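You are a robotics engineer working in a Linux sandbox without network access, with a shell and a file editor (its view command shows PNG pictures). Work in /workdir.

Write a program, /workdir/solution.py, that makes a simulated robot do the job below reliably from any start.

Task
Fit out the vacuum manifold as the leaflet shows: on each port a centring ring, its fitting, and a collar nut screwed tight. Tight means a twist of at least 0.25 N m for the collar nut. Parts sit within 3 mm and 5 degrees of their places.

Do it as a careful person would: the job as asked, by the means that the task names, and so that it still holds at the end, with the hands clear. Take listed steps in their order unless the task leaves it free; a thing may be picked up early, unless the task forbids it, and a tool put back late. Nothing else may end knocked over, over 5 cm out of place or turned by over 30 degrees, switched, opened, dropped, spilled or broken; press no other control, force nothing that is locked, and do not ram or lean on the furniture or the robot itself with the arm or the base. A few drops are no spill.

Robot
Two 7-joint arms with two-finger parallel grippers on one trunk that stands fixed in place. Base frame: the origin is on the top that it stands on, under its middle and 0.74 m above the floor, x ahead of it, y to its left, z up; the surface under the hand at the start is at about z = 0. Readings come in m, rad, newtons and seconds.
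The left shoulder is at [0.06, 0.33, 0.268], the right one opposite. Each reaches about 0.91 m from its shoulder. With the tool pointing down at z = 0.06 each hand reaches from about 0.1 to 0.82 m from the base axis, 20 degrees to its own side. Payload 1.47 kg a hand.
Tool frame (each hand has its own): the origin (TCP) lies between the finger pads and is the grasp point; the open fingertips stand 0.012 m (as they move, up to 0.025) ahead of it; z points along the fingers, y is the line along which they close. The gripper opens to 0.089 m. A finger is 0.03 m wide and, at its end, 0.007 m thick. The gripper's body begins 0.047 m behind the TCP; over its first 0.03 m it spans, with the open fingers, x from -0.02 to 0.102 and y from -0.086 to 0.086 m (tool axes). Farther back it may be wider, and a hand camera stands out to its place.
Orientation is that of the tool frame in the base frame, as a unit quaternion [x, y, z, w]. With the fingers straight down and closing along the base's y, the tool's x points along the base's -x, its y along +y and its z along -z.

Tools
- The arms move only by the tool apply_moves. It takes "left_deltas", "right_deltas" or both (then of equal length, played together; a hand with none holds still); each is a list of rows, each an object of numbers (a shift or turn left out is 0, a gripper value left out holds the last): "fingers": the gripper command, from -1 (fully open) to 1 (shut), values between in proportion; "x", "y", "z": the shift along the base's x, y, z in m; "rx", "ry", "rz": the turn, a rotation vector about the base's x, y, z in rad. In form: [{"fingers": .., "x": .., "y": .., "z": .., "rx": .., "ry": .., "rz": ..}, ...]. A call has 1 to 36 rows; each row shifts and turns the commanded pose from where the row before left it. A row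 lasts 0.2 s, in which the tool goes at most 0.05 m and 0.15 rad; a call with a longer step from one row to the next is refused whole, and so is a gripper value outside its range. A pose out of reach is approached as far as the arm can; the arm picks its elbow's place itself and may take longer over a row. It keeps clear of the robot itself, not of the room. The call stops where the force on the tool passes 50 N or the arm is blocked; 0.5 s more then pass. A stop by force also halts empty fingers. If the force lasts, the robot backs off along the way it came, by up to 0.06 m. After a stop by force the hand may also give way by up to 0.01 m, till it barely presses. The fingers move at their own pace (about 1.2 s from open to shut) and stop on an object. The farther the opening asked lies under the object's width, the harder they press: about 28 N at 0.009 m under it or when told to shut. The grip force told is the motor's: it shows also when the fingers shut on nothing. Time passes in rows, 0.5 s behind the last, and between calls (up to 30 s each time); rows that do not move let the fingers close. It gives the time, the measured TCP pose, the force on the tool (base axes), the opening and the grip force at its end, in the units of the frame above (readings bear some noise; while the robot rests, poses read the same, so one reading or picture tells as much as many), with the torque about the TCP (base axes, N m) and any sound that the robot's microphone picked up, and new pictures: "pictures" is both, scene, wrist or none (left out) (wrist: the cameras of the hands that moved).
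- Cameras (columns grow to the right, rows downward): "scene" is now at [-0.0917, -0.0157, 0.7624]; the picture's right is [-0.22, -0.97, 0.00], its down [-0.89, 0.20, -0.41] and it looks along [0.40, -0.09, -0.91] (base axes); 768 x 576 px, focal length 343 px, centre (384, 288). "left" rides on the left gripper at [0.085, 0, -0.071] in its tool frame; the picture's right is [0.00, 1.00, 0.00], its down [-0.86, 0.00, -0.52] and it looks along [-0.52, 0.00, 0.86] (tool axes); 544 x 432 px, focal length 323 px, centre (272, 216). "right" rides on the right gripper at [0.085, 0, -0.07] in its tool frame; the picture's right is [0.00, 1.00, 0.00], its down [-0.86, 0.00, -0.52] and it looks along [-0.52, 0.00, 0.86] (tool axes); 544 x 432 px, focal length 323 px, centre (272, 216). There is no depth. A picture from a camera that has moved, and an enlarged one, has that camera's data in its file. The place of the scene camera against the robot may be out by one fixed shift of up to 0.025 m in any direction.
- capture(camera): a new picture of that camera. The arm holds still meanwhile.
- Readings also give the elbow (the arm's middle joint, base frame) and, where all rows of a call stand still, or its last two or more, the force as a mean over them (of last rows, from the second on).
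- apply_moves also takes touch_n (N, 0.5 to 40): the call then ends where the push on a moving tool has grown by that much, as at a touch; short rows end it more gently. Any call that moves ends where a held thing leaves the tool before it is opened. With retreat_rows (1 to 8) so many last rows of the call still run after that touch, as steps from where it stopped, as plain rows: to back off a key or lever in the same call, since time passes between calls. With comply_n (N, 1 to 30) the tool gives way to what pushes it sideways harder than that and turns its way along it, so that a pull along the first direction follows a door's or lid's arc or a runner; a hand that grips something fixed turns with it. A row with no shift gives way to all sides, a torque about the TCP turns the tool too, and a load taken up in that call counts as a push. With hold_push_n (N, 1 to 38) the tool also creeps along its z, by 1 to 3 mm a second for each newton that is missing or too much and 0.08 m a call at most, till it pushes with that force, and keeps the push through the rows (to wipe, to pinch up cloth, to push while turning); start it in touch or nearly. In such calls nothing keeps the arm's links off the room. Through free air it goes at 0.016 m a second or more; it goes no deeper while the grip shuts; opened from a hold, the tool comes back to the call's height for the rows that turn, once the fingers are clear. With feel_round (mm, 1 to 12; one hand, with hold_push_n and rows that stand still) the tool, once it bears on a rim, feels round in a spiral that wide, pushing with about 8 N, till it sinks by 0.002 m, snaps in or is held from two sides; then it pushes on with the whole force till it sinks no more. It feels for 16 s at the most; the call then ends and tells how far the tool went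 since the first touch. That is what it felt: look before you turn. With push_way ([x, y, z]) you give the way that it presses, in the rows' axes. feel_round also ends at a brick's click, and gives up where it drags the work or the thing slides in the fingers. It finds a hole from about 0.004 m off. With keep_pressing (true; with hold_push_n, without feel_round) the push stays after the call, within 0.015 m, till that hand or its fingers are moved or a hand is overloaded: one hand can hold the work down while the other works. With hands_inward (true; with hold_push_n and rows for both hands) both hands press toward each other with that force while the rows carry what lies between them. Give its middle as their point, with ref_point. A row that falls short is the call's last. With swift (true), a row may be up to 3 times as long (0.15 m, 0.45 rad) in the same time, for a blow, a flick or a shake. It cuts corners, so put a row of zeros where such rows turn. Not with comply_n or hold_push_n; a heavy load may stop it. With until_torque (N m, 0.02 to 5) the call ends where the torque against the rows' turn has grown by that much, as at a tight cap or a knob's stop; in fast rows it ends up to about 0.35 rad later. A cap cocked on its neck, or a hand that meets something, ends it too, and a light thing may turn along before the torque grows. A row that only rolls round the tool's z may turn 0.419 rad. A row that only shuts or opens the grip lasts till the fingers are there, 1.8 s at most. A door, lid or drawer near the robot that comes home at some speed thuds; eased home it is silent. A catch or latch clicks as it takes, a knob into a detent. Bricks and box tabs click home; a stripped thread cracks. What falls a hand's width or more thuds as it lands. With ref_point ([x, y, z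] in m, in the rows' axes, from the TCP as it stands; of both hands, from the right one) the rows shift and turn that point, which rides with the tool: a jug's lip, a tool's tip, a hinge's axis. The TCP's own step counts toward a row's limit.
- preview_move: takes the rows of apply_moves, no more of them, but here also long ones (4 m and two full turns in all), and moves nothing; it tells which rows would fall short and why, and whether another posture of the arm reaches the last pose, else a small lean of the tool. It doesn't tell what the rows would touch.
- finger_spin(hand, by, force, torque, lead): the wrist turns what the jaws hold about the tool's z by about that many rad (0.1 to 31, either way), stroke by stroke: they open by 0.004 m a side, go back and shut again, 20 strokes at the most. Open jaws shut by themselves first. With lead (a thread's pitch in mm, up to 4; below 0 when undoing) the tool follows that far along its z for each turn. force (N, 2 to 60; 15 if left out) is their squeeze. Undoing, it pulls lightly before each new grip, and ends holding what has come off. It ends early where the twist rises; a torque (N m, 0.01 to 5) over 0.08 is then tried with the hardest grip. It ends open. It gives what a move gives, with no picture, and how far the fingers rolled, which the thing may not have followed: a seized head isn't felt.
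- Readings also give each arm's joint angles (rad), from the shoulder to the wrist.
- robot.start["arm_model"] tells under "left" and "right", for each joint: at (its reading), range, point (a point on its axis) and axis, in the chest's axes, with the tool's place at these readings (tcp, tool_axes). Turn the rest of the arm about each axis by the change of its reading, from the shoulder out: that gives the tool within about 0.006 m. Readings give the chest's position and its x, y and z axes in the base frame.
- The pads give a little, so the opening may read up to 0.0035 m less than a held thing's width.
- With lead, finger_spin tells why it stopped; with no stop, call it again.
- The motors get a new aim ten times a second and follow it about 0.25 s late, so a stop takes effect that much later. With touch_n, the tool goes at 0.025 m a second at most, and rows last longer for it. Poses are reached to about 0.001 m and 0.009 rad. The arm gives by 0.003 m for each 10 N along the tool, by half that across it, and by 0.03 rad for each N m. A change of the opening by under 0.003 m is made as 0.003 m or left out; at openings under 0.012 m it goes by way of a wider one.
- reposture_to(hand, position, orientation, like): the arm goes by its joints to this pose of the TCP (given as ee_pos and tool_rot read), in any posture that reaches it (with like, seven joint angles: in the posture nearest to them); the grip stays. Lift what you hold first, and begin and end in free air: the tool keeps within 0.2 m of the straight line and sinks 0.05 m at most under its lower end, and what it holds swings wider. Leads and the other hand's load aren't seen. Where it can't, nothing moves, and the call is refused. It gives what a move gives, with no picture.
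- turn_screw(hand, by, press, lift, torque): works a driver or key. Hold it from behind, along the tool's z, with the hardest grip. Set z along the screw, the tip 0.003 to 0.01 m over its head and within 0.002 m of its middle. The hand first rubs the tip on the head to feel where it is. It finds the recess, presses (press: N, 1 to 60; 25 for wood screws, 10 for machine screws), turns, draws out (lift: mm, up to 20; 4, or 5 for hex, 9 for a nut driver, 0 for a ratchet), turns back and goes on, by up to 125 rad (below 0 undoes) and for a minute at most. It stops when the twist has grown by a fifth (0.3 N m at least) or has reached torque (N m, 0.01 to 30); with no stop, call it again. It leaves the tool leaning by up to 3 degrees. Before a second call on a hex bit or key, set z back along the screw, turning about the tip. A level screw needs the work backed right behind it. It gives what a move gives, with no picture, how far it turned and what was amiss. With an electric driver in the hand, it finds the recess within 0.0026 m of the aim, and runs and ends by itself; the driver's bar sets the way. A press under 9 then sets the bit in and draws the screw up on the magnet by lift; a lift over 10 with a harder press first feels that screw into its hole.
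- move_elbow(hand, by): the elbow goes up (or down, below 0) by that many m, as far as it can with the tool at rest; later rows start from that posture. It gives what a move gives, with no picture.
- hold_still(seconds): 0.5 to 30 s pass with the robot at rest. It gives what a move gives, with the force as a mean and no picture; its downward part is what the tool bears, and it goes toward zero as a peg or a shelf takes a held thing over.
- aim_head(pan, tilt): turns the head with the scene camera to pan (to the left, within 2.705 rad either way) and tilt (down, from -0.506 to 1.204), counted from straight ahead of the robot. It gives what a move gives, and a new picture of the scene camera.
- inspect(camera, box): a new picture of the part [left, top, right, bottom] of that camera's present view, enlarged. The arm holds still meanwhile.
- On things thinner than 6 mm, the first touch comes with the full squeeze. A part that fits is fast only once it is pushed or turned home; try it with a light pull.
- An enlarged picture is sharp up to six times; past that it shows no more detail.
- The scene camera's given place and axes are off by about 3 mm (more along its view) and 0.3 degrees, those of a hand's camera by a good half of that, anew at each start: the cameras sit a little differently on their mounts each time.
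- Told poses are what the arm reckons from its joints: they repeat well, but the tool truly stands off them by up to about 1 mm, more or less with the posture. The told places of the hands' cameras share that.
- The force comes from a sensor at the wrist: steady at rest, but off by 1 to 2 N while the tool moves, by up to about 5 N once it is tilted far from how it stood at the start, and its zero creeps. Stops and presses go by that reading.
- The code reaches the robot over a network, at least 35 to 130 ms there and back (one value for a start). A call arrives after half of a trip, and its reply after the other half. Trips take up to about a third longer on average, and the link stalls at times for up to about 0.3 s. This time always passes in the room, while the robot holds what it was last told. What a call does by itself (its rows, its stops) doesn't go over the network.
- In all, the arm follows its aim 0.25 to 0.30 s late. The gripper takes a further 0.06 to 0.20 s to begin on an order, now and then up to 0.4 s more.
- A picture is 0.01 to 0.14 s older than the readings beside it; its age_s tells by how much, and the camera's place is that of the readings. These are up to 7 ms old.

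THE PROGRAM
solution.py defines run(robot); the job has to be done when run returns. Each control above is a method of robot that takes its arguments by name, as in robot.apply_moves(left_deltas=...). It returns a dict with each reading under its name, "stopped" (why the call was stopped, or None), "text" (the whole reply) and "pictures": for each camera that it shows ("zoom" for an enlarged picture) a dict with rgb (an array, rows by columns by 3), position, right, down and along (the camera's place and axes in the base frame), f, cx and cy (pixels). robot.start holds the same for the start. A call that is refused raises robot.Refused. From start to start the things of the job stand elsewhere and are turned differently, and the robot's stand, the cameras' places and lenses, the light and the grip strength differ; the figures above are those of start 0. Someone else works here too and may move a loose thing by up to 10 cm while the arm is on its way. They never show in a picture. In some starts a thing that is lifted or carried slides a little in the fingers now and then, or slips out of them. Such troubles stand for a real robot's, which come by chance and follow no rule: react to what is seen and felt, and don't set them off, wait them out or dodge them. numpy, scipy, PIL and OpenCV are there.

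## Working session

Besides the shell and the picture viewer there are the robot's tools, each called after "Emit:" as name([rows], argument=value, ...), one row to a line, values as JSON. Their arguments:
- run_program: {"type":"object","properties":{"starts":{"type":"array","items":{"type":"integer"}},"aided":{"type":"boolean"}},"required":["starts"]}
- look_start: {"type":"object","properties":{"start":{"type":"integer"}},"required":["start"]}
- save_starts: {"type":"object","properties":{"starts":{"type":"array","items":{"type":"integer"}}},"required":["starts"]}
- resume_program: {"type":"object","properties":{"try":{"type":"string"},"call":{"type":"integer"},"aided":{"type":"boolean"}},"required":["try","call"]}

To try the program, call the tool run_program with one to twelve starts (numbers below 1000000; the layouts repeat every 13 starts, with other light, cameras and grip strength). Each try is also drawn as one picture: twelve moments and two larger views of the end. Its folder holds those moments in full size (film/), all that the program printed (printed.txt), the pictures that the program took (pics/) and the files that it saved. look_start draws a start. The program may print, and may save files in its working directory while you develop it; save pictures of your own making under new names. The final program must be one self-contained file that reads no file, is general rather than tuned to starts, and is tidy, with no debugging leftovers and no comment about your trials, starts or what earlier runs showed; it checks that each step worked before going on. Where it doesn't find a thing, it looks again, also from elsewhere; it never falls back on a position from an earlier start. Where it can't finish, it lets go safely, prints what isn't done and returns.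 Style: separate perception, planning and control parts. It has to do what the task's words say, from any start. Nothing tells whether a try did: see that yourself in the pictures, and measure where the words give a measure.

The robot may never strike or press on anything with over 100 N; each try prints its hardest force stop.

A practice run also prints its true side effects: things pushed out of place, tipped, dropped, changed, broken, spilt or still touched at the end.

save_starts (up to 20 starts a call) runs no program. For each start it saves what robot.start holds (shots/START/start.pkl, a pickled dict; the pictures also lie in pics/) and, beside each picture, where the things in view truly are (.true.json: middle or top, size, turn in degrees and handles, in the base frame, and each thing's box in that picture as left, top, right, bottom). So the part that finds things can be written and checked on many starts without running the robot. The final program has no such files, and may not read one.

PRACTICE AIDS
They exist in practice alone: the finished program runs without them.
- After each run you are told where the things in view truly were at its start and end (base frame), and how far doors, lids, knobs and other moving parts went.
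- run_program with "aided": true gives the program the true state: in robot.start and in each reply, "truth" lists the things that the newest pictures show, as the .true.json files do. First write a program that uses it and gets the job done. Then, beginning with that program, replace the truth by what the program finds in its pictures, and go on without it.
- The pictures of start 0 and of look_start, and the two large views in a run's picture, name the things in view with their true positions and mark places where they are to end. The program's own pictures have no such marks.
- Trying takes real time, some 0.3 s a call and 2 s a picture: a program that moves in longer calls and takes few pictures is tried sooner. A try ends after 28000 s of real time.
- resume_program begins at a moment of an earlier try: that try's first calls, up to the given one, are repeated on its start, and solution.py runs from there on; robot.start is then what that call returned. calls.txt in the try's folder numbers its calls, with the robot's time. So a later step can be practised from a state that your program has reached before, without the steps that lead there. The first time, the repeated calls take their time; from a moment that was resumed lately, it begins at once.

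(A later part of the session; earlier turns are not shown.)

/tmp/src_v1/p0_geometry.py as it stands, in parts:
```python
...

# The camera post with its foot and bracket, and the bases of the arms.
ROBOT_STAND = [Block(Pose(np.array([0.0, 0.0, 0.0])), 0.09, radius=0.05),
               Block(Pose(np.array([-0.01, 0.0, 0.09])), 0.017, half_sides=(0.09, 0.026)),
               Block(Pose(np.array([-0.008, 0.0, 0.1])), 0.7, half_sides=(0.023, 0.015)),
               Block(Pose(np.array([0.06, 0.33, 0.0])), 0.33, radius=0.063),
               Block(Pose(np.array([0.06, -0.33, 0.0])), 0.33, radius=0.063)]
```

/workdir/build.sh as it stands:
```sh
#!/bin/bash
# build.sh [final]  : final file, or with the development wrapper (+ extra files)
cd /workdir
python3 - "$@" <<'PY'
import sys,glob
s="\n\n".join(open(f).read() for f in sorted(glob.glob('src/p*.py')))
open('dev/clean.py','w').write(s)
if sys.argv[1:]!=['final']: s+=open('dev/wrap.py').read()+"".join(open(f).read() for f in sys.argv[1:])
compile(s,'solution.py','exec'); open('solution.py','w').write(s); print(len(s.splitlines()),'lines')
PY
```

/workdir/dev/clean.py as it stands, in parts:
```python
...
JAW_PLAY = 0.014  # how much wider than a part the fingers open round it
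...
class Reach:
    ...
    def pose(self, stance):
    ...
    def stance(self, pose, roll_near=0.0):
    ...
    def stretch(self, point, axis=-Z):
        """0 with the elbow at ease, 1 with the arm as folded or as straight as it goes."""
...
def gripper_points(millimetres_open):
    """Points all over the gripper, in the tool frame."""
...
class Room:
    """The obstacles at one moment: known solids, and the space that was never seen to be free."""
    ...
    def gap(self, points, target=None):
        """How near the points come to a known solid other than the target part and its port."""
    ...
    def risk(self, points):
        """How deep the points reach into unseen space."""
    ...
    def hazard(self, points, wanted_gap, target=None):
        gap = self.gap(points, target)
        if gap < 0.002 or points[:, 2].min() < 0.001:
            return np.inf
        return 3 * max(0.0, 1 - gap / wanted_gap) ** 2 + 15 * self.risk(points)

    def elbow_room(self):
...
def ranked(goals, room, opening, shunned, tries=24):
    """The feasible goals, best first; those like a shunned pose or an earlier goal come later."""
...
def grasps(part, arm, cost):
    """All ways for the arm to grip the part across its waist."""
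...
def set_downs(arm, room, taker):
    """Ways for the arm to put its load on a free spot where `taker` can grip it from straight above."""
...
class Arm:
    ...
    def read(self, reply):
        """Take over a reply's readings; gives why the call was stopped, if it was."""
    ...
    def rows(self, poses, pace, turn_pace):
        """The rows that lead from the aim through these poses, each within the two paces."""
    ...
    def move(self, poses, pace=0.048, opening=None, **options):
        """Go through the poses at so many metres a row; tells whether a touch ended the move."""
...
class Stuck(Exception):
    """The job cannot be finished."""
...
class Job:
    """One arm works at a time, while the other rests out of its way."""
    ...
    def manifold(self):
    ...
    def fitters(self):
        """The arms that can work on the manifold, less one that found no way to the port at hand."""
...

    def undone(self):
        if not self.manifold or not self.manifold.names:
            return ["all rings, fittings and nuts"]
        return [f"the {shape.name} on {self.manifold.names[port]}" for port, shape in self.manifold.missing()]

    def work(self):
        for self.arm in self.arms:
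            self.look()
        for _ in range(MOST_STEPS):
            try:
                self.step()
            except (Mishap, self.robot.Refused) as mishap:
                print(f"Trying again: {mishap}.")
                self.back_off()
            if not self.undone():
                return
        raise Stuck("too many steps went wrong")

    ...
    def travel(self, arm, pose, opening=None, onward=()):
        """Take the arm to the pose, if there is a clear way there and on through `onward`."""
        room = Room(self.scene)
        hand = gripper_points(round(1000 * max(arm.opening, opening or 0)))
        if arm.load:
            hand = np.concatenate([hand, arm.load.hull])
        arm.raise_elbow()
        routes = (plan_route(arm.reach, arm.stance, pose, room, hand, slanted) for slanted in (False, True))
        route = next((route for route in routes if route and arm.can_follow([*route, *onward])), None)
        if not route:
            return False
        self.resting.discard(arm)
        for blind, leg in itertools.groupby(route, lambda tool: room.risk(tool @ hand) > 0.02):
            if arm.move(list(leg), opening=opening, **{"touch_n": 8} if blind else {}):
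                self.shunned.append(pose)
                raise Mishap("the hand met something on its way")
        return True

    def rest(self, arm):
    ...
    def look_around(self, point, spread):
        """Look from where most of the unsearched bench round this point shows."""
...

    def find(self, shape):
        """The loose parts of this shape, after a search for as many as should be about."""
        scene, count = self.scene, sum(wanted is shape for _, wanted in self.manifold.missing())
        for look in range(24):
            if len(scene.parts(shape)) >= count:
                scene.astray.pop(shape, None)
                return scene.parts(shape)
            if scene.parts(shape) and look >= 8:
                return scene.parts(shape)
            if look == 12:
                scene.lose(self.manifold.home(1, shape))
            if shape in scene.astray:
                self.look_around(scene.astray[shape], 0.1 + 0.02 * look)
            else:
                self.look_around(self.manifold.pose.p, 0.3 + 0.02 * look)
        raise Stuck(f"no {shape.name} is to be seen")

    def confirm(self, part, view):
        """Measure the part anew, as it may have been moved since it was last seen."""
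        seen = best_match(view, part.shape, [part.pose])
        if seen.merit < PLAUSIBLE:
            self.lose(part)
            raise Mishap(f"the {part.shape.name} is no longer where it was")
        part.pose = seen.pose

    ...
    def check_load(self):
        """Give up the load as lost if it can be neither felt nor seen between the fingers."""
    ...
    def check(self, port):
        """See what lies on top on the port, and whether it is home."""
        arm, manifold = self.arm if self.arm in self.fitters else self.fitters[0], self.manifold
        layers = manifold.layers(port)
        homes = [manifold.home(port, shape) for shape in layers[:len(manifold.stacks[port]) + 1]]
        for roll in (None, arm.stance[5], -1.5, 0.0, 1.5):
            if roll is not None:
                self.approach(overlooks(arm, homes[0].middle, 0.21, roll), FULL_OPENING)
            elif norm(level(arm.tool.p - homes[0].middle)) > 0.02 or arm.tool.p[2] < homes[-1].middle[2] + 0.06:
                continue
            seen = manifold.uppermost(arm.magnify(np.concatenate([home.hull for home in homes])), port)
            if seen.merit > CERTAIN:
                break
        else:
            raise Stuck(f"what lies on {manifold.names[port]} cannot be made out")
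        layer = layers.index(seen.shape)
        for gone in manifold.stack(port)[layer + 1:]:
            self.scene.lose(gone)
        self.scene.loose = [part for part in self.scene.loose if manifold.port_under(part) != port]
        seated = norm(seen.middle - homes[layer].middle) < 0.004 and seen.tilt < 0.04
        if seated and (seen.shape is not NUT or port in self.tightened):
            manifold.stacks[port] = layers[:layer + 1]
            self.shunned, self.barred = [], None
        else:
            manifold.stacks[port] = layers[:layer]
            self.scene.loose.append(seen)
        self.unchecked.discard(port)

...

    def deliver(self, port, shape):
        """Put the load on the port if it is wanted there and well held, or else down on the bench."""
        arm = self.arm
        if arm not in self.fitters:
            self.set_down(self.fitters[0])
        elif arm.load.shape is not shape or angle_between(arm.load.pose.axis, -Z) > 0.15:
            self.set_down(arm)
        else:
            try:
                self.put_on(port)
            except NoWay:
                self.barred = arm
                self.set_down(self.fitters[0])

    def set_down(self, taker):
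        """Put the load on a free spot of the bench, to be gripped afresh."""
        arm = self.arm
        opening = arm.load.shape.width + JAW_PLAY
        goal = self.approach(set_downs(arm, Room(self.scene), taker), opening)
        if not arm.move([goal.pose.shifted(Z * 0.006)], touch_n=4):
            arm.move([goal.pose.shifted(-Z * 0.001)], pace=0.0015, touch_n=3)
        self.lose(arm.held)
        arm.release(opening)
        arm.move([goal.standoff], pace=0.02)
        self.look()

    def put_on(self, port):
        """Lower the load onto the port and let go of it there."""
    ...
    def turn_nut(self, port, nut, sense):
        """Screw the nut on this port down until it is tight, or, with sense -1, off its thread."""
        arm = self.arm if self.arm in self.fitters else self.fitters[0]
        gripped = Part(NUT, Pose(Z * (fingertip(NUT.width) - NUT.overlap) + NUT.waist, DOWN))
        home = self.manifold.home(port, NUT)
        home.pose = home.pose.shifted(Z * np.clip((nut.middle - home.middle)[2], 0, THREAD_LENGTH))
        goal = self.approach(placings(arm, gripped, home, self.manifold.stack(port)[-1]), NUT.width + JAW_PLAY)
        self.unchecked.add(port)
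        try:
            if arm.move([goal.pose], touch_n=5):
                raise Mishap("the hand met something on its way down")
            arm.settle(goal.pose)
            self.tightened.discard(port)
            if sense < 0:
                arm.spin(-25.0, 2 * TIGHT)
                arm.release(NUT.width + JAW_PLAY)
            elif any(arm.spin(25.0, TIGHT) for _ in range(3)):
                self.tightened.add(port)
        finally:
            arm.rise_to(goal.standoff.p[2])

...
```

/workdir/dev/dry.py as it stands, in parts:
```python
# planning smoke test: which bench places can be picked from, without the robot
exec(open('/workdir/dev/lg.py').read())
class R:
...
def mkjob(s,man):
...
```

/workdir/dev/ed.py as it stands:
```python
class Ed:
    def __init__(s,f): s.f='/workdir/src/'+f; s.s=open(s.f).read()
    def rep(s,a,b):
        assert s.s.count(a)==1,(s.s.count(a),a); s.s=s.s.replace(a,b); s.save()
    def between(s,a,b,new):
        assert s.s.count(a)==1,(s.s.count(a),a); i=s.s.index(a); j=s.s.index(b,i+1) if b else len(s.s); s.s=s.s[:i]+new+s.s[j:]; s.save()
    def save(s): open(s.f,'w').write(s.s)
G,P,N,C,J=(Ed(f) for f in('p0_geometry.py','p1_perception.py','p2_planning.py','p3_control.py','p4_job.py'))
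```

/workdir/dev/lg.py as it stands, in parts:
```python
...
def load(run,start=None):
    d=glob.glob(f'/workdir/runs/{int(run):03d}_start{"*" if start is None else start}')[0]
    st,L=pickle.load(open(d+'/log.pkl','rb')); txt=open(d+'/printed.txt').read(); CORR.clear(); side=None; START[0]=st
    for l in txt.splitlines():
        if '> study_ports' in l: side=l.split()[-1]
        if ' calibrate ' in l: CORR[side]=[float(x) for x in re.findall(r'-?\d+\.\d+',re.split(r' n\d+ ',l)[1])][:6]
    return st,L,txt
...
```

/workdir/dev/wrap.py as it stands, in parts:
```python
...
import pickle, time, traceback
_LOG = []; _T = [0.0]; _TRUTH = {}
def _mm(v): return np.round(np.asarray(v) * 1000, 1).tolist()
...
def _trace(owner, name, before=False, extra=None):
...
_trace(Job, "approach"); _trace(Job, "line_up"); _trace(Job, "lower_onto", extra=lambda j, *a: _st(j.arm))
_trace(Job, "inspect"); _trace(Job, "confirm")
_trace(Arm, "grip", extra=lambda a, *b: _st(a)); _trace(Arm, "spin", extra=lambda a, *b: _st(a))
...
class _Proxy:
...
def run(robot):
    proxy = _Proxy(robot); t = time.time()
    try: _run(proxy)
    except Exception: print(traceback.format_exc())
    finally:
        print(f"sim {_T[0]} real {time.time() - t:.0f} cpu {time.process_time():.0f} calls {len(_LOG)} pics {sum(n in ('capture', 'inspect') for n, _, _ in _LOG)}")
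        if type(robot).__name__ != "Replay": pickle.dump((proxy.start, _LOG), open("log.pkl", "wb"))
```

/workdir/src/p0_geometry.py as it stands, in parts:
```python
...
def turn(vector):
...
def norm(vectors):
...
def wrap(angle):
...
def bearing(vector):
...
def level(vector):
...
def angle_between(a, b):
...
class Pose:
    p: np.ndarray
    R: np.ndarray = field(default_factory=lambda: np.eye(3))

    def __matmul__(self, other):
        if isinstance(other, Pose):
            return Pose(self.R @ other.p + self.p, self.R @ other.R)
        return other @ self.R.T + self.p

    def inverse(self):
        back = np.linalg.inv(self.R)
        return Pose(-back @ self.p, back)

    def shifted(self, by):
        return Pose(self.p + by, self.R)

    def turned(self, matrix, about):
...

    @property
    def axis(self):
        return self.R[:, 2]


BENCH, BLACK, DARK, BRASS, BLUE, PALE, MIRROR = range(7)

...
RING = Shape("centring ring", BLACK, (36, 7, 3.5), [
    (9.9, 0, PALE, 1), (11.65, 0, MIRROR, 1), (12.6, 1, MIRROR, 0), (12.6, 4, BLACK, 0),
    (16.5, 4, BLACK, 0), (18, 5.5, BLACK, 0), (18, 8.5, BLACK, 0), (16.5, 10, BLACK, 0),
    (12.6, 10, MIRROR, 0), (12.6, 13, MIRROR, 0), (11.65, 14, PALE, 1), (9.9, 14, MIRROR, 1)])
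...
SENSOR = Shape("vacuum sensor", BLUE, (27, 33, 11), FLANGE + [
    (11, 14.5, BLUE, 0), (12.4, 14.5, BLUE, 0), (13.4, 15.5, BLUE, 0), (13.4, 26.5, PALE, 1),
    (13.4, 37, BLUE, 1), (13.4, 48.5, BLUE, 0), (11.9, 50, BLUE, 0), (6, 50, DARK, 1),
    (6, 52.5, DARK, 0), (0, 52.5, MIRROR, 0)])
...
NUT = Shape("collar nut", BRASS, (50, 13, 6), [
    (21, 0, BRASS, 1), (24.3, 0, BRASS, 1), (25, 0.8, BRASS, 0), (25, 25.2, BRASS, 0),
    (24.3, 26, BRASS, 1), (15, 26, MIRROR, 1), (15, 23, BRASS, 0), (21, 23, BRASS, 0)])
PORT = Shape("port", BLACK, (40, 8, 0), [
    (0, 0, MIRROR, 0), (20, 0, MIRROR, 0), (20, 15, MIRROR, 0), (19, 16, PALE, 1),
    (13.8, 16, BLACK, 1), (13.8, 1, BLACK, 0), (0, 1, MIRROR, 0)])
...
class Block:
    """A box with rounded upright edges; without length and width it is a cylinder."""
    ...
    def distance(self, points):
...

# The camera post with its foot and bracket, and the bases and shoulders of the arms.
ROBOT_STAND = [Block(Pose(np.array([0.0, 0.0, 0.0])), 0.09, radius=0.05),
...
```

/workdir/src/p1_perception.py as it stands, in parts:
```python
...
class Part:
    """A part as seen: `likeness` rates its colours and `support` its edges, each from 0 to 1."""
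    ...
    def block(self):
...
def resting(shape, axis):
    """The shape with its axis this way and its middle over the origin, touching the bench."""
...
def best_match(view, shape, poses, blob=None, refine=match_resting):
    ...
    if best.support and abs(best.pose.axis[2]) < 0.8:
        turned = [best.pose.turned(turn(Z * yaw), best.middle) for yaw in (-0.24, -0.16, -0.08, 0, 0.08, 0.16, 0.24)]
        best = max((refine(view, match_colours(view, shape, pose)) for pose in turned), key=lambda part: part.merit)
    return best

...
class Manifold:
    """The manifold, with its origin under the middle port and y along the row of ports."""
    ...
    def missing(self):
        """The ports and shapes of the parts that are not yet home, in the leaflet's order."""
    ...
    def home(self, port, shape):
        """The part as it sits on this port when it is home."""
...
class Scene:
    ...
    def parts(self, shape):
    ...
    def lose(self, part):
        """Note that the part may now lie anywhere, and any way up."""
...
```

```bash
cd /workdir && cat > /tmp/e.py <<'E'
exec(open('/workdir/dev/ed.py').read())
G.between("# The camera post with its foot",None,'''# The camera post with its foot and bracket, and the bases of the arms.
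ROBOT_STAND = [Block(Pose(np.array([0.0, 0.0, 0.0])), 0.09, radius=0.05),
               Block(Pose(np.array([-0.01, 0.0, 0.09])), 0.017, half_sides=(0.09, 0.026)),
               Block(Pose(np.array([-0.008, 0.0, 0.1])), 0.7, half_sides=(0.023, 0.015)),
               *(Block(Pose(np.array([0.06, y, 0.0])), 0.33, radius=0.063) for y in (0.33, -0.33))]
# The room that the shoulders may take up as they turn.
SHOULDERS = [Block(Pose(np.array([0.06, y, 0.2])), 0.3, radius=0.13) for y in (0.33, -0.33)]
''')
N.rep('''        return 3 * max(0.0, 1 - gap / wanted_gap) ** 2 + 15 * self.risk(points)
''','''        crowding = max(0.0, -min(block.distance(points).min() for block in SHOULDERS))
        return 3 * max(0.0, 1 - gap / wanted_gap) ** 2 + 15 * (self.risk(points) + crowding)
''')
P.rep("for yaw in (-0.24, -0.16, -0.08, 0, 0.08, 0.16, 0.24)]","for yaw in (*np.arange(-3, 4) * 0.08, np.pi)]")
J.between("    def find(self, shape):","    def confirm(",'''    def find(self, shape):
        """The loose parts of this shape, after a search for as many as should be about."""
        scene, count = self.scene, sum(wanted is shape for _, wanted in self.manifold.missing())
        for look in itertools.count():
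            if len(scene.parts(shape)) >= count:
                scene.astray.pop(shape, None)
            if len(scene.parts(shape)) >= (count if look < 8 else 1):
                return scene.parts(shape)
            if look == 12:
                scene.lose(self.manifold.home(1, shape))
            if look == 30:
                raise Stuck(f"no {shape.name} is to be seen")
            if shape in scene.astray:
                self.look_around(scene.astray[shape], 0.1 + 0.02 * look)
            else:
                self.look_around(self.manifold.pose.p, 0.3 + 0.02 * look)

''')
J.rep('''    def undone(self):''','''    @property
    def fitter(self):
        """The arm that is to work on the manifold next."""
        return self.arm if self.arm in self.fitters else next(iter(self.fitters), None)

    def undone(self):''')
J.rep('''                print(f"Trying again: {mishap}.")
''','''                print(f"Trying again: {mishap}.")
                if isinstance(mishap, NoWay):
                    self.barred = self.fitter
''')
J.rep("arm, manifold = self.arm if self.arm in self.fitters else self.fitters[0], self.manifold","arm, manifold = self.fitter, self.manifold")
J.rep("arm = self.arm if self.arm in self.fitters else self.fitters[0]","arm = self.fitter")
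J.between("    def deliver(","        opening = arm.load.shape.width + JAW_PLAY",'''    def deliver(self, port, shape):
        """Put the load on the port if it is wanted there and well held, or else down on the bench."""
        load = self.arm.load
        if self.arm is self.fitter and load.shape is shape and angle_between(load.pose.axis, -Z) < 0.15:
            self.put_on(port)
        else:
            self.set_down()

    def set_down(self):
        """Put the load on a free spot of the bench, to be gripped afresh."""
        arm = self.arm
''')
J.rep("set_downs(arm, Room(self.scene), taker)","set_downs(arm, Room(self.scene), self.fitter)")
J.rep('''            if arm.load:
                self.set_down(arm)
        self.check_load()''','''            if arm.load:
                self.set_down()
        self.check_load()''')
J.rep('''                if arm.load:
                    self.set_down(arm)
                self.rest(arm)''','''                if arm.load:
                    self.set_down()
                self.rest(arm)''')
E
python3 /tmp/e.py && bash build.sh && cat > dev/gmap.py <<'E'
__name__='x'
exec(open('/workdir/dev/dry.py').read())
def gmap(man,shape,axis=Z,xs=np.arange(0.08,0.36,0.0125),stack=[PORT,RING,SENSOR]):
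    job=mkjob(12,[*man,0]); job.manifold.stacks=[stack]*3
    print(man,shape.name,axis)
    for x in xs[::-1]:
        row=''
        for y in np.arange(man[1]+0.2,man[1]-0.21,-0.025):
            p=Part(shape,resting(shape,axis).shifted(np.array([x,y,0]))); job.scene.loose=[]
            if Room(job.scene).gap(p.hull)<0: row+=' '; continue
            job.scene.loose=[p]; room=Room(job.scene)
            g=next(ranked([g for a in job.arms for g in grasps(p,a,0)],room,shape.width+JAW_PLAY,[]),None)
            row+='#' if g is None else ('.' if g.arm.side=='left' else ',') if g.cost<0.2 else str(int(round(g.cost)))
        print(f'{x:.3f}',row,flush=True)
E
cat > /tmp/a.py <<'E'
exec(open('/workdir/dev/gmap.py').read())
gmap((0.21,-0.157),NUT,xs=np.arange(0.06,0.30,0.0125))
E
cat > /tmp/b.py <<'E'
exec(open('/workdir/dev/gmap.py').read())
gmap((0.26,-0.408),NUT,xs=np.arange(0.06,0.35,0.0125))
E
export OMP_NUM_THREADS=1; time (python3 /tmp/a.py > /tmp/a.txt & python3 /tmp/b.py > /tmp/b.txt; wait); cat /tmp/a.txt /tmp/b.txt
```

```text
1724 lines
(0.21, -0.157) collar nut [0. 0. 1.]
0.297 ,,,,,,,,,,,,..,,,
0.285 ,,.,,,,,1,,....,,
0.272 ,..111..1..111..1
0.260 ..,12222222221..1
0.247 .,1           1.1
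0.235 .,             .1
0.222 ,,             .1
0.210 ,,             .1
0.197 ,,             .1
0.185 ,,             11
0.172 ,,1           #11
0.160 ,,,##222222####42
0.147 ,,,,#1..1..#### 3
0.135 ,11.,...1..1##   
0.122 1111.......1#    
0.110 11111......2#    
0.097 11211,....12     
0.085 122211....12     
0.072 23 #11....12     
0.060     11....12     
(0.26, -0.408) collar nut [0. 0. 1.]
0.347 ,,,,,,,,,,,,,,,,,
0.335 ,,.,,,,,1,,,,,,,,
0.322 ,,.111,11,,111,,,
0.310 ,,,12222222221,,,
0.297 ,,1           1,,
0.285 ,.             ,,
0.272 ..             ,,
0.260 ..             ,,
0.247 ..             ,,
0.235 ..             ,,
0.222 ..1           1,,
0.210 ...1#######441,,,
0.197 ....#####44331,,,
0.185 ......##3111,,,,,
0.172 ...1111#32121,,,,
0.160 ..11###322111,,,,
0.147 ..12# #222111,,,,
0.135 .122   222211,,,,
0.122 .12     222111,,,
0.110 .22     222111,,,
0.097 12       22111,,,
0.085 12       22111,,,
0.072 12       22211,,,
0.060 12       22211,,,
real	1m47.346s
user	3m22.562s
sys	0m0.170s
```

```bash
cd /workdir && python3 - <<'E'
s=open('dev/wrap.py').read()
s=s.replace("_LOG = []; _T = [0.0]; _TRUTH = {}","""_LOG = []; _T = [0.0]; _TRUTH = {}; _TXT = []
import builtins
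def print(*a):
    s = " ".join(map(str, a)); _TXT.append(s)
    if not s.startswith(("[", " ")): builtins.print(s[:110] if "Traceback" not in s else s[-900:])""")
s=s.replace('''        if type(robot).__name__ != "Replay": pickle.dump((proxy.start, _LOG), open("log.pkl", "wb"))''','''        pickle.dump((proxy.start, _LOG), open("log.pkl", "wb")); open("trace.txt", "w").write("\\n".join(_TXT))''')
s=s.replace('_trace(Job, "inspect"); ','')
open('dev/wrap.py','w').write(s)
s=open('dev/lg.py').read()
s=s.replace("txt=open(d+'/printed.txt').read()","txt=open((glob.glob(d+'/trace.txt')+[d+'/printed.txt'])[0]).read()")
open('dev/lg.py','w').write(s)
E
bash build.sh; tail -8 dev/wrap.py
```

```text
1728 lines
_run = run
def run(robot):
    proxy = _Proxy(robot); t = time.time()
    try: _run(proxy)
    except Exception: print(traceback.format_exc())
    finally:
        print(f"sim {_T[0]} real {time.time() - t:.0f} cpu {time.process_time():.0f} calls {len(_LOG)} pics {sum(n in ('capture', 'inspect') for n, _, _ in _LOG)}")
        pickle.dump((proxy.start, _LOG), open("log.pkl", "wb")); open("trace.txt", "w").write("\n".join(_TXT))
```

Emit:
run_program(starts=[12,6,1,18], aided=true)

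```text
start 12: the program ran to its end; ended at 571 s after 291 calls; force stops 0; side effects: none; picture: runs/012_start12/film.png
truly, at the start (base frame, m): centring ring middle [0.442, -0.124, 0.007], turned 45.0 degrees; vent plug middle [0.145, -0.173, 0.024], turned -38.0 degrees; centring ring middle [0.367, -0.146, 0.007], turned 59.0 degrees; vacuum sensor middle [0.216, -0.223, 0.026], turned -79.0 degrees; centring ring middle [0.13, -0.061, 0.007], turned -97.0 degrees; hose nozzle middle [0.325, -0.322, 0.024], turned 44.0 degrees; collar nut middle [0.372, -0.584, 0.013], turned -154.0 degrees; collar nut middle [0.085, -0.571, 0.013], turned 155.0 degrees; collar nut middle [0.195, -0.419, 0.013], turned -56.0 degrees; thermometer pocket middle [0.138, -0.769, 0.05], turned -90.0 degrees; stem thermometer middle [0.2, -0.769, 0.049], turned -90.0 degrees; leaflet middle [0.539, 0.172, 0.133], turned -90.0 degrees; stirrer gland middle [0.262, -0.769, 0.077], turned -90.0 degrees; hand nut middle [0.26, 0.126, 0.084], turned -90.0 degrees; scrap tray middle [0.29, -0.013, 0.018], turned -90.0 degrees; pump cover middle [0.26, 0.172, 0.077], turned -90.0 degrees
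truly, at the end (base frame, m): centring ring middle [0.261, -0.408, 0.079], turned 125.0 degrees; vent plug middle [0.26, -0.317, 0.106], turned -100.0 degrees; centring ring middle [0.26, -0.318, 0.079], turned 79.0 degrees; vacuum sensor middle [0.261, -0.408, 0.108], turned -143.0 degrees; centring ring middle [0.261, -0.498, 0.079], turned 139.0 degrees; hose nozzle middle [0.261, -0.498, 0.106], turned -21.0 degrees; collar nut middle [0.26, -0.318, 0.08], turned -178.0 degrees; collar nut middle [0.26, -0.408, 0.08], turned -167.0 degrees; collar nut middle [0.195, -0.419, 0.013], turned -56.0 degrees; stirrer gland middle [0.262, -0.769, 0.077], turned -90.0 degrees; stem thermometer middle [0.2, -0.769, 0.049], turned -90.0 degrees; thermometer pocket middle [0.138, -0.769, 0.05], turned -90.0 degrees; hand nut middle [0.26, 0.218, 0.084], turned -90.0 degrees
Trying again: stopped in row 4 (right hand): the held thing left the tool; the commanded pose is now the measu
Trying again: stopped in row 5 (right hand): the held thing left the tool; the commanded pose is now the measu
Stopped: no hand can get at the collar nut.
Not done: the collar nut on HOSE.
sim 571.3 real 546 cpu 30 calls 291 pics 79

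start 6: the program ran to its end; ended at 862 s after 428 calls; force stops 0; side effects: none; picture: runs/012_start6/film.png
truly, at the start (base frame, m): centring ring middle [0.06, -0.08, 0.007], turned 71.0 degrees; vent plug middle [0.35, 0.132, 0.024], turned -2.0 degrees; centring ring middle [0.265, 0.029, 0.007], turned -91.0 degrees; vacuum sensor middle [0.313, -0.046, 0.026], turned 47.0 degrees; centring ring middle [0.095, 0.119, 0.007], turned -166.0 degrees; hose nozzle middle [0.079, -0.157, 0.024], turned -97.0 degrees; collar nut middle [0.326, -0.343, 0.013], turned 173.0 degrees; collar nut middle [0.243, -0.364, 0.013], turned 75.0 degrees; collar nut middle [0.362, -0.182, 0.013], turned -43.0 degrees; leaflet middle [0.535, -0.194, 0.133], turned -93.0 degrees; paddle stirrer middle [0.425, -0.615, 0.09], turned -90.0 degrees; scrap tray middle [0.24, 0.237, 0.018], turned -90.0 degrees; glass kettle middle [0.253, -0.775, 0.07], turned -90.0 degrees; leaflet middle [0.574, -0.775, 0.133], turned -90.0 degrees
truly, at the end (base frame, m): vent plug middle [0.21, -0.067, 0.106], turned -34.0 degrees; vacuum sensor middle [0.211, -0.158, 0.108], turned 25.0 degrees; hose nozzle middle [0.211, -0.248, 0.106], turned -125.0 degrees; collar nut middle [0.21, -0.158, 0.08], turned -170.0 degrees; collar nut middle [0.21, -0.248, 0.08], turned 156.0 degrees; collar nut middle [0.21, -0.068, 0.08], turned -35.0 degrees; stirrer gland middle [0.212, -0.519, 0.077], turned -90.0 degrees; hand nut middle [0.21, 0.468, 0.084], turned -90.0 degrees; stem thermometer middle [0.15, -0.519, 0.049], turned -90.0 degrees; pump cover middle [0.21, 0.422, 0.077], turned -90.0 degrees; bearing plate middle [0.21, 0.422, 0.061], turned -90.0 degrees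; thermometer pocket middle [0.088, -0.519, 0.05], turned -90.0 degrees; hand nut middle [0.21, 0.376, 0.084], turned -90.0 degrees; wear plate middle [0.21, 0.422, 0.052], turned -90.0 degrees; paddle stirrer middle [0.425, -0.615, 0.09], turned -90.0 degrees; gland cap middle [0.25, -0.63, 0.007], turned -90.0 degrees
Trying again: stopped in row 5 (right hand): the held thing left the tool; the commanded pose is now the measu
Trying again: stopped in row 5 (right hand): the held thing left the tool; the commanded pose is now the measu
Trying again: there is no clear way for the hand.
The manifold is fitted out.
sim 861.9 real 859 cpu 43 calls 428 pics 91

start 1: the program ran to its end; ended at 693 s after 259 calls; force stops 0; side effects: none; picture: runs/012_start1/film.png
truly, at the start (base frame, m): centring ring middle [0.262, -0.199, 0.007], turned 146.0 degrees; vent plug middle [0.18, -0.326, 0.024], turned -93.0 degrees; centring ring middle [0.129, -0.119, 0.007], turned 113.0 degrees; vacuum sensor middle [0.435, -0.096, 0.026], turned 166.0 degrees; centring ring middle [0.367, -0.276, 0.007], turned -28.0 degrees; hose nozzle middle [0.136, -0.487, 0.024], turned 136.0 degrees; collar nut middle [0.363, -0.515, 0.013], turned -55.0 degrees; collar nut middle [0.118, -0.588, 0.013], turned 42.0 degrees; collar nut middle [0.391, -0.367, 0.013], turned 76.0 degrees; stem thermometer middle [0.2, -0.769, 0.049], turned -90.0 degrees; stirrer gland middle [0.262, -0.769, 0.077], turned -90.0 degrees; thermometer pocket middle [0.138, -0.769, 0.05], turned -90.0 degrees; head plate middle [0.152, -0.895, 0.022], turned 90.0 degrees; scrap tray middle [0.29, -0.013, 0.018], turned -90.0 degrees; leaflet middle [0.539, 0.172, 0.133], turned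 -90.0 degrees; gland cap middle [0.3, -0.88, 0.007], turned -90.0 degrees
truly, at the end (base frame, m): vent plug middle [0.261, -0.318, 0.106], turned -86.0 degrees; vacuum sensor middle [0.26, -0.407, 0.108], turned 116.0 degrees; centring ring middle [0.26, -0.318, 0.079], turned -27.0 degrees; hose nozzle middle [0.26, -0.498, 0.106], turned 158.0 degrees; collar nut middle [0.26, -0.318, 0.08], turned -95.0 degrees; collar nut middle [0.26, -0.498, 0.08], turned 95.0 degrees; collar nut middle [0.26, -0.408, 0.08], turned 34.0 degrees; hand nut middle [0.26, 0.218, 0.084], turned -90.0 degrees
The manifold is fitted out.
sim 692.8 real 707 cpu 20 calls 259 pics 63

start 18: the program ran to its end; ended at 938 s after 468 calls; force stops 0; side effects: none; picture: runs/012_start18/film.png
truly, at the start (base frame, m): centring ring middle [0.189, 0.211, 0.007], turned -29.0 degrees; vent plug middle [0.27, 0.141, 0.024], turned 60.0 degrees; centring ring middle [0.096, -0.056, 0.007], turned 179.0 degrees; vacuum sensor middle [0.355, -0.04, 0.026], turned -50.0 degrees; centring ring middle [0.158, -0.001, 0.007], turned 144.0 degrees; hose nozzle middle [0.362, 0.158, 0.024], turned 67.0 degrees; collar nut middle [0.157, -0.258, 0.013], turned -28.0 degrees; collar nut middle [0.402, -0.295, 0.013], turned -176.0 degrees; collar nut middle [0.371, -0.113, 0.013], turned -18.0 degrees; glass kettle middle [0.303, -0.725, 0.07], turned -90.0 degrees; stirrer gland middle [0.262, -0.469, 0.077], turned -90.0 degrees; stem thermometer middle [0.2, -0.469, 0.049], turned -90.0 degrees; gland cap middle [0.3, -0.58, 0.007], turned -90.0 degrees; head plate middle [0.152, -0.595, 0.022], turned 90.0 degrees; paddle stirrer middle [0.475, -0.565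, 0.09], turned -90.0 degrees; leaflet middle [0.587, -0.087, 0.133], turned -95.0 degrees
truly, at the end (base frame, m): vent plug middle [0.26, -0.018, 0.105], turned 47.0 degrees; vacuum sensor middle [0.26, -0.107, 0.108], turned -61.0 degrees; hose nozzle middle [0.26, -0.198, 0.106], turned 74.0 degrees; collar nut middle [0.26, -0.198, 0.08], turned -31.0 degrees; collar nut middle [0.26, -0.108, 0.08], turned 144.0 degrees; collar nut middle [0.26, -0.018, 0.08], turned -89.0 degrees; hand nut middle [0.26, 0.518, 0.084], turned -90.0 degrees; stirrer gland middle [0.262, -0.469, 0.077], turned -90.0 degrees; stem thermometer middle [0.2, -0.469, 0.049], turned -90.0 degrees; pump cover middle [0.26, 0.472, 0.077], turned -90.0 degrees; hand nut middle [0.26, 0.426, 0.084], turned -90.0 degrees; bearing plate middle [0.26, 0.472, 0.061], turned -90.0 degrees; wear plate middle [0.26, 0.472, 0.052], turned -90.0 degrees; thermometer pocket middle [0.138, -0.469, 0.05], turned -90.0 degrees; glass kettle middle [0.303, -0.725, 0.07], turned -90.0 degrees; gland cap middle [0.3, -0.58, 0.007], turned -90.0 degrees
Trying again: stopped in row 4 (right hand): the held thing left the tool; the commanded pose is now the measu
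Trying again: stopped in row 6 (right hand): the held thing left the tool; the commanded pose is now the measu
The manifold is fitted out.
sim 938.4 real 979 cpu 98 calls 468 pics 160
```

```bash
cd /workdir && tail -12 runs/012_start12/trace.txt | cut -c1-330; python3 dev/drops.py 12; grep -n -B8 -A6 "no clear way" runs/012_start6/trace.txt | cut -c1-300
```

```text
[564 #282] > pick_up [<nut [193.9, -419.5, 0.0] ax[0.0, 0.0, 1.0] l0.87 s0.93>]
      PREVIEW right hand would fall short: row 13 (row 13: the arm would meet the robot's body; short by 0.029 m and 0.0 rad; no clear posture reaches the last pose from here; it does with the tool turned by [0.105, 0.087, 0.227] rad about the 
      PREVIEW right hand would fall short: row 13 (row 13: the arm would meet the robot's body; short by 0.029 m and 0.0 rad; no clear posture reaches the last pose from here; it does with the tool turned by [0.105, 0.087, 0.227] rad about the 
      PREVIEW right hand would fall short: row 11, 12, 13 (row 11: the arm would meet the robot's body; short by 0.038 m and 0.14 rad; no clear posture reaches the last pose from here; it does with the tool turned by [0.122, 0.07, 0.227] rad ab
      PREVIEW right hand would fall short: row 13 (row 13: the arm would meet the robot's body; short by 0.005 m and 0.0 rad; no clear posture reaches the last pose from here; it does with the tool turned by [0.105, 0.087, 0.227] rad about the 
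      PREVIEW right hand would fall short: row 13 (row 13: the arm would meet the robot's body; short by 0.005 m and 0.0 rad; no clear posture reaches the last pose from here; it does with the tool turned by [0.105, 0.087, 0.227] rad about the 
      PREVIEW right hand would fall short: row 13 (row 13: the arm would meet the robot's body; short by 0.049 m and 0.0 rad; no clear posture reaches the last pose from here; it does with the tool turned by [0.122, 0.07, 0.227] rad about the b
      PREVIEW right hand would fall short: row 13 (row 13: the arm would meet the robot's body; short by 0.049 m and 0.0 rad; no clear posture reaches the last pose from here; it does with the tool turned by [0.122, 0.07, 0.227] rad about the b
Stopped: no hand can get at the collar nut.
[564 #289] > finish 
Not done: the collar nut on HOSE.
sim 571.3 real 546 cpu 30 calls 291 pics 79
012 12 right centring ring # 69 dt 3.1 row 4 / 14 [-3.7, -42.3, 0.0] tcp [0.4313, -0.1977, 0.1534] -> [([0.344, -0.174, 0.007], 180)] found [(76, '<ring [345.0, -174.3, -0.0] ax[0.0, 0.0, 1.0]')]
012 12 right collar nut # 241 dt 1.8 row 5 / 5 [-0.0, -0.0, 15.1] tcp [0.0854, -0.5711, 0.0895] -> [([0.081, -0.562, 0.013], 0)] found [(253, '<nut [81.3, -562.7, 0.0] ax[0.0, 0.0, 1.0]')]
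   slide 012 12 174 <sensor [0.9, 0.0, 47.1] ax[-0.002, 0.0, -1.0] s1.00> 0.0263 -> <sensor [-0.1, -0.1, 49.3] ax[0.02, -0.0, -1.0] s0.84> 
   slide 012 12 192 <nozzle [1.4, 0.0, 45.0] ax[-0.001, 0.0, -1.0] s1.00> 0.0157 -> <nozzle [1.2, 0.3, 47.4] ax[0.009, -0.001, -1.0] s0.86> 
012 18 right vacuum sensor # 157 dt 1.6 row 4 / 4 [-0.0, -0.0, 15.1] tcp [0.3558, -0.0397, 0.092] -> [([0.363, -0.036, 0.026], 0)] found [(161, '<sensor [364.1, -35.4, -0.0] ax[0.0, 0.0, 1.0]')]
012 18 right hose nozzle # 188 dt 3.5 row 6 / 17 [-0.2, -33.9, 0.0] tcp [0.3622, 0.0658, 0.2214] -> [] found [(311, '<nozzle [142.7, 131.6, 19.4] ax[-0.969, -0.063, -0.238]')]
   slide 012 18 340 <nozzle [0.2, 0.0, 45.1] ax[0.002, 0.0, -1.0] s1.00> 0.0156 -> <nozzle [0.8, -0.6, 45.4] ax[0.056, -0.0, -0.998] s0.86> 
   slide 012 18 346 <nozzle [0.8, -0.6, 45.4] ax[0.056, -0.0, -0.998] s0.86> 0.0156 -> <nozzle [-0.7, -0.7, 48.5] ax[0.023, 0.0, -1.0] s0.92> 
012 6 right collar nut # 307 dt 1.5 row 5 / 5 [0.1, 0.0, 15.1] tcp [0.3267, -0.3432, 0.0906] -> [([0.317, -0.341, 0.013], 0), ([0.243, -0.364, 0.013], 0)] found [(311, '<nut [317.9, -341.5, 0.0] ax[0.0, 0.0, 1.0]')]
012 6 right collar nut # 319 dt 1.6 row 5 / 5 [-0.0, -0.1, 15.1] tcp [0.3177, -0.341, 0.0902] -> [([0.301, -0.34, 0.013], 0), ([0.243, -0.364, 0.013], 0)] found [(323, '<nut [301.0, -340.8, 0.0] ax[0.0, 0.0, 1.0]')]
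256-[666 #373]    look  -> . +<nut [320.8, -389.8, -0.0] ax[0.0, 0.0, 1.0] l0.95 s0.93> -nut
257-[666 #373] > pick_up [<nut [320.8, -389.8, -0.0] ax[0.0, 0.0, 1.0] l0.95 s0.93>]
258-[669 #375]    approach 0.0640 -> <goal right [320.8, -389.8, 29.6] st[-0.23, 0.27, 0.03, 0.0, 0.0, -0.12] c0.02> 
259-[669 #376]    look  -> . 
260-[669 #376]    confirm <nut [320.8, -389.6, -0.0] ax[0.0, 0.0, 1.0] l0.95 s0.93> -> None 
261-[674 #379]    confirm <nut [320.8, -389.6, -0.0] ax[0.0, 0.0, 1.0] l0.95 s0.93> -> None 
262-[676 #380]    grip right <nut [320.7, -389.5, -0.0] ax[0.0, 0.0, 1.0] l0.95 s0.93> -> True tcp[320.5, -389.8, 30.2] F[-0.3, -0.4, 0.5] op0.0496 sq27.7 held<nut [320.6, -389.9, 0.0] ax[0.0, 0.001, 1.0] l1.00 s1.00>
263-[678 #381] > put_on 2
264:Trying again: there is no clear way for the hand.
265-[678 #381] > back_off 
266-[680 #384]    look  -> . -nut
267-[680 #384] > set_down 
268-[683 #386]    approach 0.0640 -> <goal right [339.9, -250.1, 30.2] st[0.28, 0.29, 0.03, 0.0, -0.0, 0.42] c-0.76> 
269-[688 #388] > lose <nut [340.6, -249.5, -0.2] ax[-0.002, -0.001, 1.0] l1.00 s1.00>
270-[691 #392]    look  -> . +<nut [340.5, -249.3, 0.0] ax[0.0, 0.0, 1.0] l0.92 s0.89>
```

```bash
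cd /workdir && grep calibrate runs/012_start12/trace.txt; cat > /tmp/h.py <<'E'

def _run(robot):
    job=Job(robot); job.scene.map.ceiling[:]=0; job.scene.manifold=Manifold(Pose(np.array([0.2605,-0.408,0])))
    a=job.arm=job.arms[1]; p=Part(NUT,Pose(np.array([0.195,-0.419,0]))); job.scene.loose=[p]
    room0=Room(job.scene); job.manifold.stacks=[[PORT,RING,SENSOR,NUT]]*3; room=Room(job.scene)
    a.move([a.aim.shifted(Z*0.05)]); job.travel(a,a.reach.pose((-0.9,0.28,0.25,0,0,0)))
    out=[]
    for g in grasps(p,a,0):
        if norm(level(g.standoff.p-g.pose.p))>0.001: continue
        gaps=[]
        for rm in (room0,room):
          for op,up in ((64,0),(58,0),(58,0.008)):
            pts=(g.pose.shifted(Z*up)@gripper_points(op)+np.linspace(0,g.standoff.p-g.pose.p,4)[:,None]).reshape(-1,3)
            gaps.append(round(float(rm.gap(pts,p))*1000))
        if max(gaps)<-2 or abs(a.reach.stance(g.pose)[5])>2.8: continue
        route=[a.reach.pose(s) for s in np.linspace(a.stance,a.reach.stance(g.standoff.shifted(Z*0.1)),8)]+[g.standoff,g.pose.shifted(Z*0.008),g.pose]
        t=robot.preview_move(right_deltas=a.rows(route,1,2))["text"]
        builtins.print(np.round(a.reach.stance(g.pose)[3:],2),round(float(np.degrees(bearing(-g.pose.axis)))),gaps,round(float(a.reach.stretch(g.pose.p,g.pose.axis)),2),'OK' if 'fall short' not in t else t[29:150].replace("the arm would meet the robot's ",""))
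E
bash build.sh /tmp/h.py
```

```text
[39 #31]    calibrate <pose [261.6, -408.7, 0.0]> -> <pose [260.8, -407.8, 0.0]> n10 [1.9, -0.5, 1.6] [0.0, 1.5, 0.3]
1746 lines
```

Emit:
resume_program(try="012_start12", call=40, aided=true)

```text
start 12: the program ran to its end; ended at 52 s after 0 calls; force stops 0; side effects: none; picture: runs/013_start12/film.png
truly, at the start (base frame, m): centring ring middle [0.442, -0.124, 0.007], turned 45.0 degrees; vent plug middle [0.145, -0.173, 0.024], turned -38.0 degrees; centring ring middle [0.367, -0.146, 0.007], turned 59.0 degrees; vacuum sensor middle [0.216, -0.223, 0.026], turned -79.0 degrees; centring ring middle [0.13, -0.061, 0.007], turned -97.0 degrees; hose nozzle middle [0.325, -0.322, 0.024], turned 44.0 degrees; collar nut middle [0.372, -0.584, 0.013], turned -154.0 degrees; collar nut middle [0.085, -0.571, 0.013], turned 155.0 degrees; collar nut middle [0.195, -0.419, 0.013], turned -56.0 degrees; thermometer pocket middle [0.138, -0.769, 0.05], turned -90.0 degrees; stem thermometer middle [0.2, -0.769, 0.049], turned -90.0 degrees; leaflet middle [0.539, 0.172, 0.133], turned -90.0 degrees; stirrer gland middle [0.262, -0.769, 0.077], turned -90.0 degrees; hand nut middle [0.26, 0.126, 0.084], turned -90.0 degrees; scrap tray middle [0.29, -0.013, 0.018], turned -90.0 degrees; pump cover middle [0.26, 0.172, 0.077], turned -90.0 degrees
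truly, at the end (base frame, m): centring ring middle [0.442, -0.124, 0.007], turned 45.0 degrees; vent plug middle [0.145, -0.173, 0.024], turned -38.0 degrees; centring ring middle [0.367, -0.146, 0.007], turned 59.0 degrees; vacuum sensor middle [0.216, -0.223, 0.026], turned -79.0 degrees; centring ring middle [0.13, -0.061, 0.007], turned -97.0 degrees; hose nozzle middle [0.325, -0.322, 0.024], turned 44.0 degrees; collar nut middle [0.372, -0.584, 0.013], turned -154.0 degrees; collar nut middle [0.195, -0.419, 0.013], turned -56.0 degrees; hand nut middle [0.26, 0.126, 0.084], turned -90.0 degrees; scrap tray middle [0.29, -0.013, 0.018], turned -90.0 degrees; pump cover middle [0.26, 0.172, 0.077], turned -90.0 degrees; bearing plate middle [0.26, 0.172, 0.061], turned -90.0 degrees; wear plate middle [0.26, 0.172, 0.052], turned -90.0 degrees; hand nut middle [0.26, 0.218, 0.084], turned -90.0 degrees
Traceback (most recent call last):
  File "solution.py", line 1724, in run
    try: _run(proxy)
         ~~~~^^^^^^^
  File "solution.py", line 1731, in _run
    job=Job(robot); job.scene.map.ceiling[:]=0; job.scene.manifold=Manifold(Pose(np.array([0.2605,-0.408,0])))
  File "solution.py", line 1277, in __init__
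    self.arms = [Arm(robot, side) for side in ("left", "right")]
                 ~~~^^^^^^^^^^^^^
  File "solution.py", line 1133, in __init__
    camera = self.eye.view(start["pictures"][side], self.tool, self.opening).camera
                           ~~~~~~~~~~~~~~~~~^^^^^^
KeyError: 'left'

sim 0.0 real 0 cpu 0 calls 0 pics 0
```

```bash
cd /workdir && python3 - <<'E'
s=open('dev/wrap.py').read()
s=s.replace('''    proxy = _Proxy(robot); t = time.time()
''','''    proxy = _Proxy(robot); t = time.time()
    if len(proxy.start.get("pictures") or {}) < 2: proxy.start["pictures"] = {c: robot.capture(camera=c)["pictures"][c] for c in ("left", "right")}
''')
open('dev/wrap.py','w').write(s)
E
bash build.sh /tmp/h.py
```

```text
1747 lines
```

Emit:
resume_program(try="012_start12", call=40, aided=true)

```text
start 12: the program ran to its end; ended at 68 s after 103 calls; force stops 0; side effects: none; picture: runs/014_start12/film.png
truly, at the start (base frame, m): centring ring middle [0.442, -0.124, 0.007], turned 45.0 degrees; vent plug middle [0.145, -0.173, 0.024], turned -38.0 degrees; centring ring middle [0.367, -0.146, 0.007], turned 59.0 degrees; vacuum sensor middle [0.216, -0.223, 0.026], turned -79.0 degrees; centring ring middle [0.13, -0.061, 0.007], turned -97.0 degrees; hose nozzle middle [0.325, -0.322, 0.024], turned 44.0 degrees; collar nut middle [0.372, -0.584, 0.013], turned -154.0 degrees; collar nut middle [0.085, -0.571, 0.013], turned 155.0 degrees; collar nut middle [0.195, -0.419, 0.013], turned -56.0 degrees; thermometer pocket middle [0.138, -0.769, 0.05], turned -90.0 degrees; stem thermometer middle [0.2, -0.769, 0.049], turned -90.0 degrees; leaflet middle [0.539, 0.172, 0.133], turned -90.0 degrees; stirrer gland middle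 [0.262, -0.769, 0.077], turned -90.0 degrees; hand nut middle [0.26, 0.126, 0.084], turned -90.0 degrees; scrap tray middle [0.29, -0.013, 0.018], turned -90.0 degrees; pump cover middle [0.26, 0.172, 0.077], turned -90.0 degrees
truly, at the end (base frame, m): centring ring middle [0.442, -0.124, 0.007], turned 45.0 degrees; vent plug middle [0.145, -0.173, 0.024], turned -38.0 degrees; centring ring middle [0.367, -0.146, 0.007], turned 59.0 degrees; vacuum sensor middle [0.216, -0.223, 0.026], turned -79.0 degrees; centring ring middle [0.13, -0.061, 0.007], turned -97.0 degrees; hose nozzle middle [0.325, -0.322, 0.024], turned 44.0 degrees; collar nut middle [0.372, -0.584, 0.013], turned -154.0 degrees; collar nut middle [0.085, -0.571, 0.013], turned 155.0 degrees; collar nut middle [0.195, -0.419, 0.013], turned -56.0 degrees; stem thermometer middle [0.2, -0.769, 0.049], turned -90.0 degrees; stirrer gland middle [0.262, -0.769, 0.077], turned -90.0 degrees; thermometer pocket middle [0.138, -0.769, 0.05], turned -90.0 degrees; leaflet middle [0.575, -0.392, 0.133], turned -97.0 degrees; gland cap middle [0.3, -0.88, 0.007], turned -90.0 degrees; head plate middle [0.152, -0.895, 0.022], turned 90.0 degrees; hand nut middle [0.26, 0.218, 0.084], turned -90.0 degrees
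m and 0.07 rad; no clear posture reaches the
[-0.24  0.07  1.3 ] 40 [0, 1, 1, -5, -5, -4] 1.56 OK
[0.   0.   1.28] -180 [0, 0, 2, -1, -1, 2] 2.08 row 10, 11 (row 10: joint 2, 4 at its end (1 is at the shoulder); short by 0.026 m and 0.0 rad; no clear posture reaches 
[ 0.24 -0.08  1.26] -140 [0, 0, 0, 0, 0, 0] 2.21 row 10, 11 (row 10: joint 2, 4 at its end (1 is at the shoulder); short by 0.052 m and 0.0 rad; no clear posture reaches 
[ 0.48 -0.14  1.29] -140 [0, 0, 0, 0, 0, 0] 1.85 row 9, 10, 11 (row 9: body; short by 0.028 m and 0.0 rad; no clear posture reaches the las
[ 0.73 -0.19  1.31] -140 [1, 2, 4, 1, 2, 4] 1.09 row 9, 10, 11 (row 9: body; short by 0.056 m and 0.0 rad; no clear posture reaches the las
[ 0.97 -0.23  1.34] -140 [4, 5, 7, 4, 5, 7] 0.11 row 10, 11 (row 10: body; short by 0.024 m and 0.0 rad; no clear posture reaches the last 
[0.   0.   1.46] -180 [-1, 0, 2, -2, -2, -2] 2.08 row 10, 11 (row 10: joint 2, 4 at its end (1 is at the shoulder); short by 0.027 m and 0.0 rad; no clear posture reaches 
[ 0.25 -0.03  1.43] -130 [0, 0, 0, -1, 0, 0] 2.01 row 10, 11 (row 10: joint 2, 4 at its end (1 is at the shoulder); short by 0.027 m and 0.0 rad; no clear posture reaches 
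[ 0.5  -0.05  1.46] -130 [0, 0, 0, -1, 0, 0] 1.47 row 11 (row 11: body; short by 0.005 m and 0.0 rad; no clear posture reaches the last pose
[ 0.75 -0.06  1.49] -130 [0, 0, 4, -1, 0, 1] 0.62 OK
[ 1.   -0.05  1.52] -130 [0, 2, 3, 0, 2, 3] 0.0 OK
[0.   0.   1.63] -180 [-3, -2, 0, -9, -9, -8] 2.08 row 10, 11 (row 10: joint 2, 4 at its end (1 is at the shoulder); short by 0.027 m and 0.0 rad; no clear posture reaches 
[0.25 0.01 1.61] -120 [-1, 0, 0, -3, -1, -1] 1.81 row 11 (row 11: body; short by 0.006 m and 0.0 rad; another posture of the arm reaches the
[0.5  0.03 1.64] -120 [-1, 0, 0, -6, -4, -4] 1.11 OK
[0.75 0.07 1.66] -120 [-1, 0, 2, -6, -4, -3] 0.18 OK
[0.99 0.12 1.69] -120 [-1, 0, 2, -6, -3, -3] 0.0 OK
[0.   0.   1.81] -180 [-5, -3, -1, -16, -16, -8] 2.08 row 10, 11 (row 10: joint 2, 4 at its end (1 is at the shoulder); short by 0.027 m and 0.0 rad; another posture of the ar
[0.24 0.05 1.78] -110 [-1, 0, 0, -8, -8, -4] 1.62 OK
[0.49 0.12 1.81] -110 [-1, -2, 0, -10, -8, -8] 0.78 OK
[0.46 0.2  1.99] -100 [-3, -2, 0, -5, -5, -3] 0.48 OK
[ 0.    0.   -2.73] -180 [1, 1, 1, -9, -9, -9] 2.08 row 9, 10, 11 (row 9: body; short by 0.078 m and 0.0 rad; no clear posture reaches the las
[-0.1   0.23 -2.72] -10 [10, 10, 10, -12, -12, -9] 0.94 OK
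sim 60.2 real 32 cpu 3 calls 101 pics 0
```

```bash
cd /workdir && grep "OK$" runs/014_start12/printed.txt | awk -F'[][]' '{split($4,g,", "); if (g[1]>=2||g[3]>=3||g[6]>=2) print}'; echo; grep -c . runs/014_start12/printed.txt; grep "OK$" runs/014_start12/printed.txt | awk '{print $(NF-1)}' | sort -n | tail -8 | tr '\n' ' '; echo; grep "joint" runs/014_start12/printed.txt | sed 's/.*\] \([0-9.]*\) row.*/\1/' | sort -n | head -5 | tr '\n' ' '
```

```text
[-0.14  0.21 -2.55] 0 [10, 10, 14, -2, -2, -2] 1.01 OK
[-0.17  0.18 -2.37] 10 [10, 10, 13, -8, -8, -8] 1.12 OK
[-0.2   0.15 -2.19] 20 [3, 5, 6, -3, -3, -3] 1.25 OK
[-0.23  0.11 -2.01] 30 [4, 6, 6, -11, -11, -9] 1.39 OK
[-0.24  0.07 -1.84] 40 [0, 2, 5, -5, -5, -4] 1.56 OK
[ 1.   -0.05 -1.63] -130 [0, 2, 3, 0, 2, 3] 0.0 OK
[ 0.75 -0.06 -1.65] -130 [0, 0, 4, -1, 0, 1] 0.62 OK
[-0.06  0.24  0.24] -20 [6, 6, 6, -6, -6, -4] 0.88 OK
[-0.1   0.23  0.42] -10 [-1, -1, 6, -6, -6, -6] 0.94 OK
[-0.14  0.21  0.6 ] 0 [-2, -2, 6, -11, -11, -11] 1.01 OK
[-0.17  0.18  0.77] 10 [-2, -2, 6, -12, -12, -11] 1.12 OK
[-0.2   0.15  0.95] 20 [-2, -2, 6, -11, -11, -11] 1.25 OK
[-0.23  0.11  1.13] 30 [0, 0, 6, -6, -6, -5] 1.39 OK
[ 0.75 -0.06  1.49] -130 [0, 0, 4, -1, 0, 1] 0.62 OK
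[ 1.   -0.05  1.52] -130 [0, 2, 3, 0, 2, 3] 0.0 OK
[-0.1   0.23 -2.72] -10 [10, 10, 10, -12, -12, -9] 0.94 OK

98
1.25 1.25 1.39 1.39 1.56 1.56 1.62 1.62 
1.94 2.01 2.01 2.08 2.08 
```

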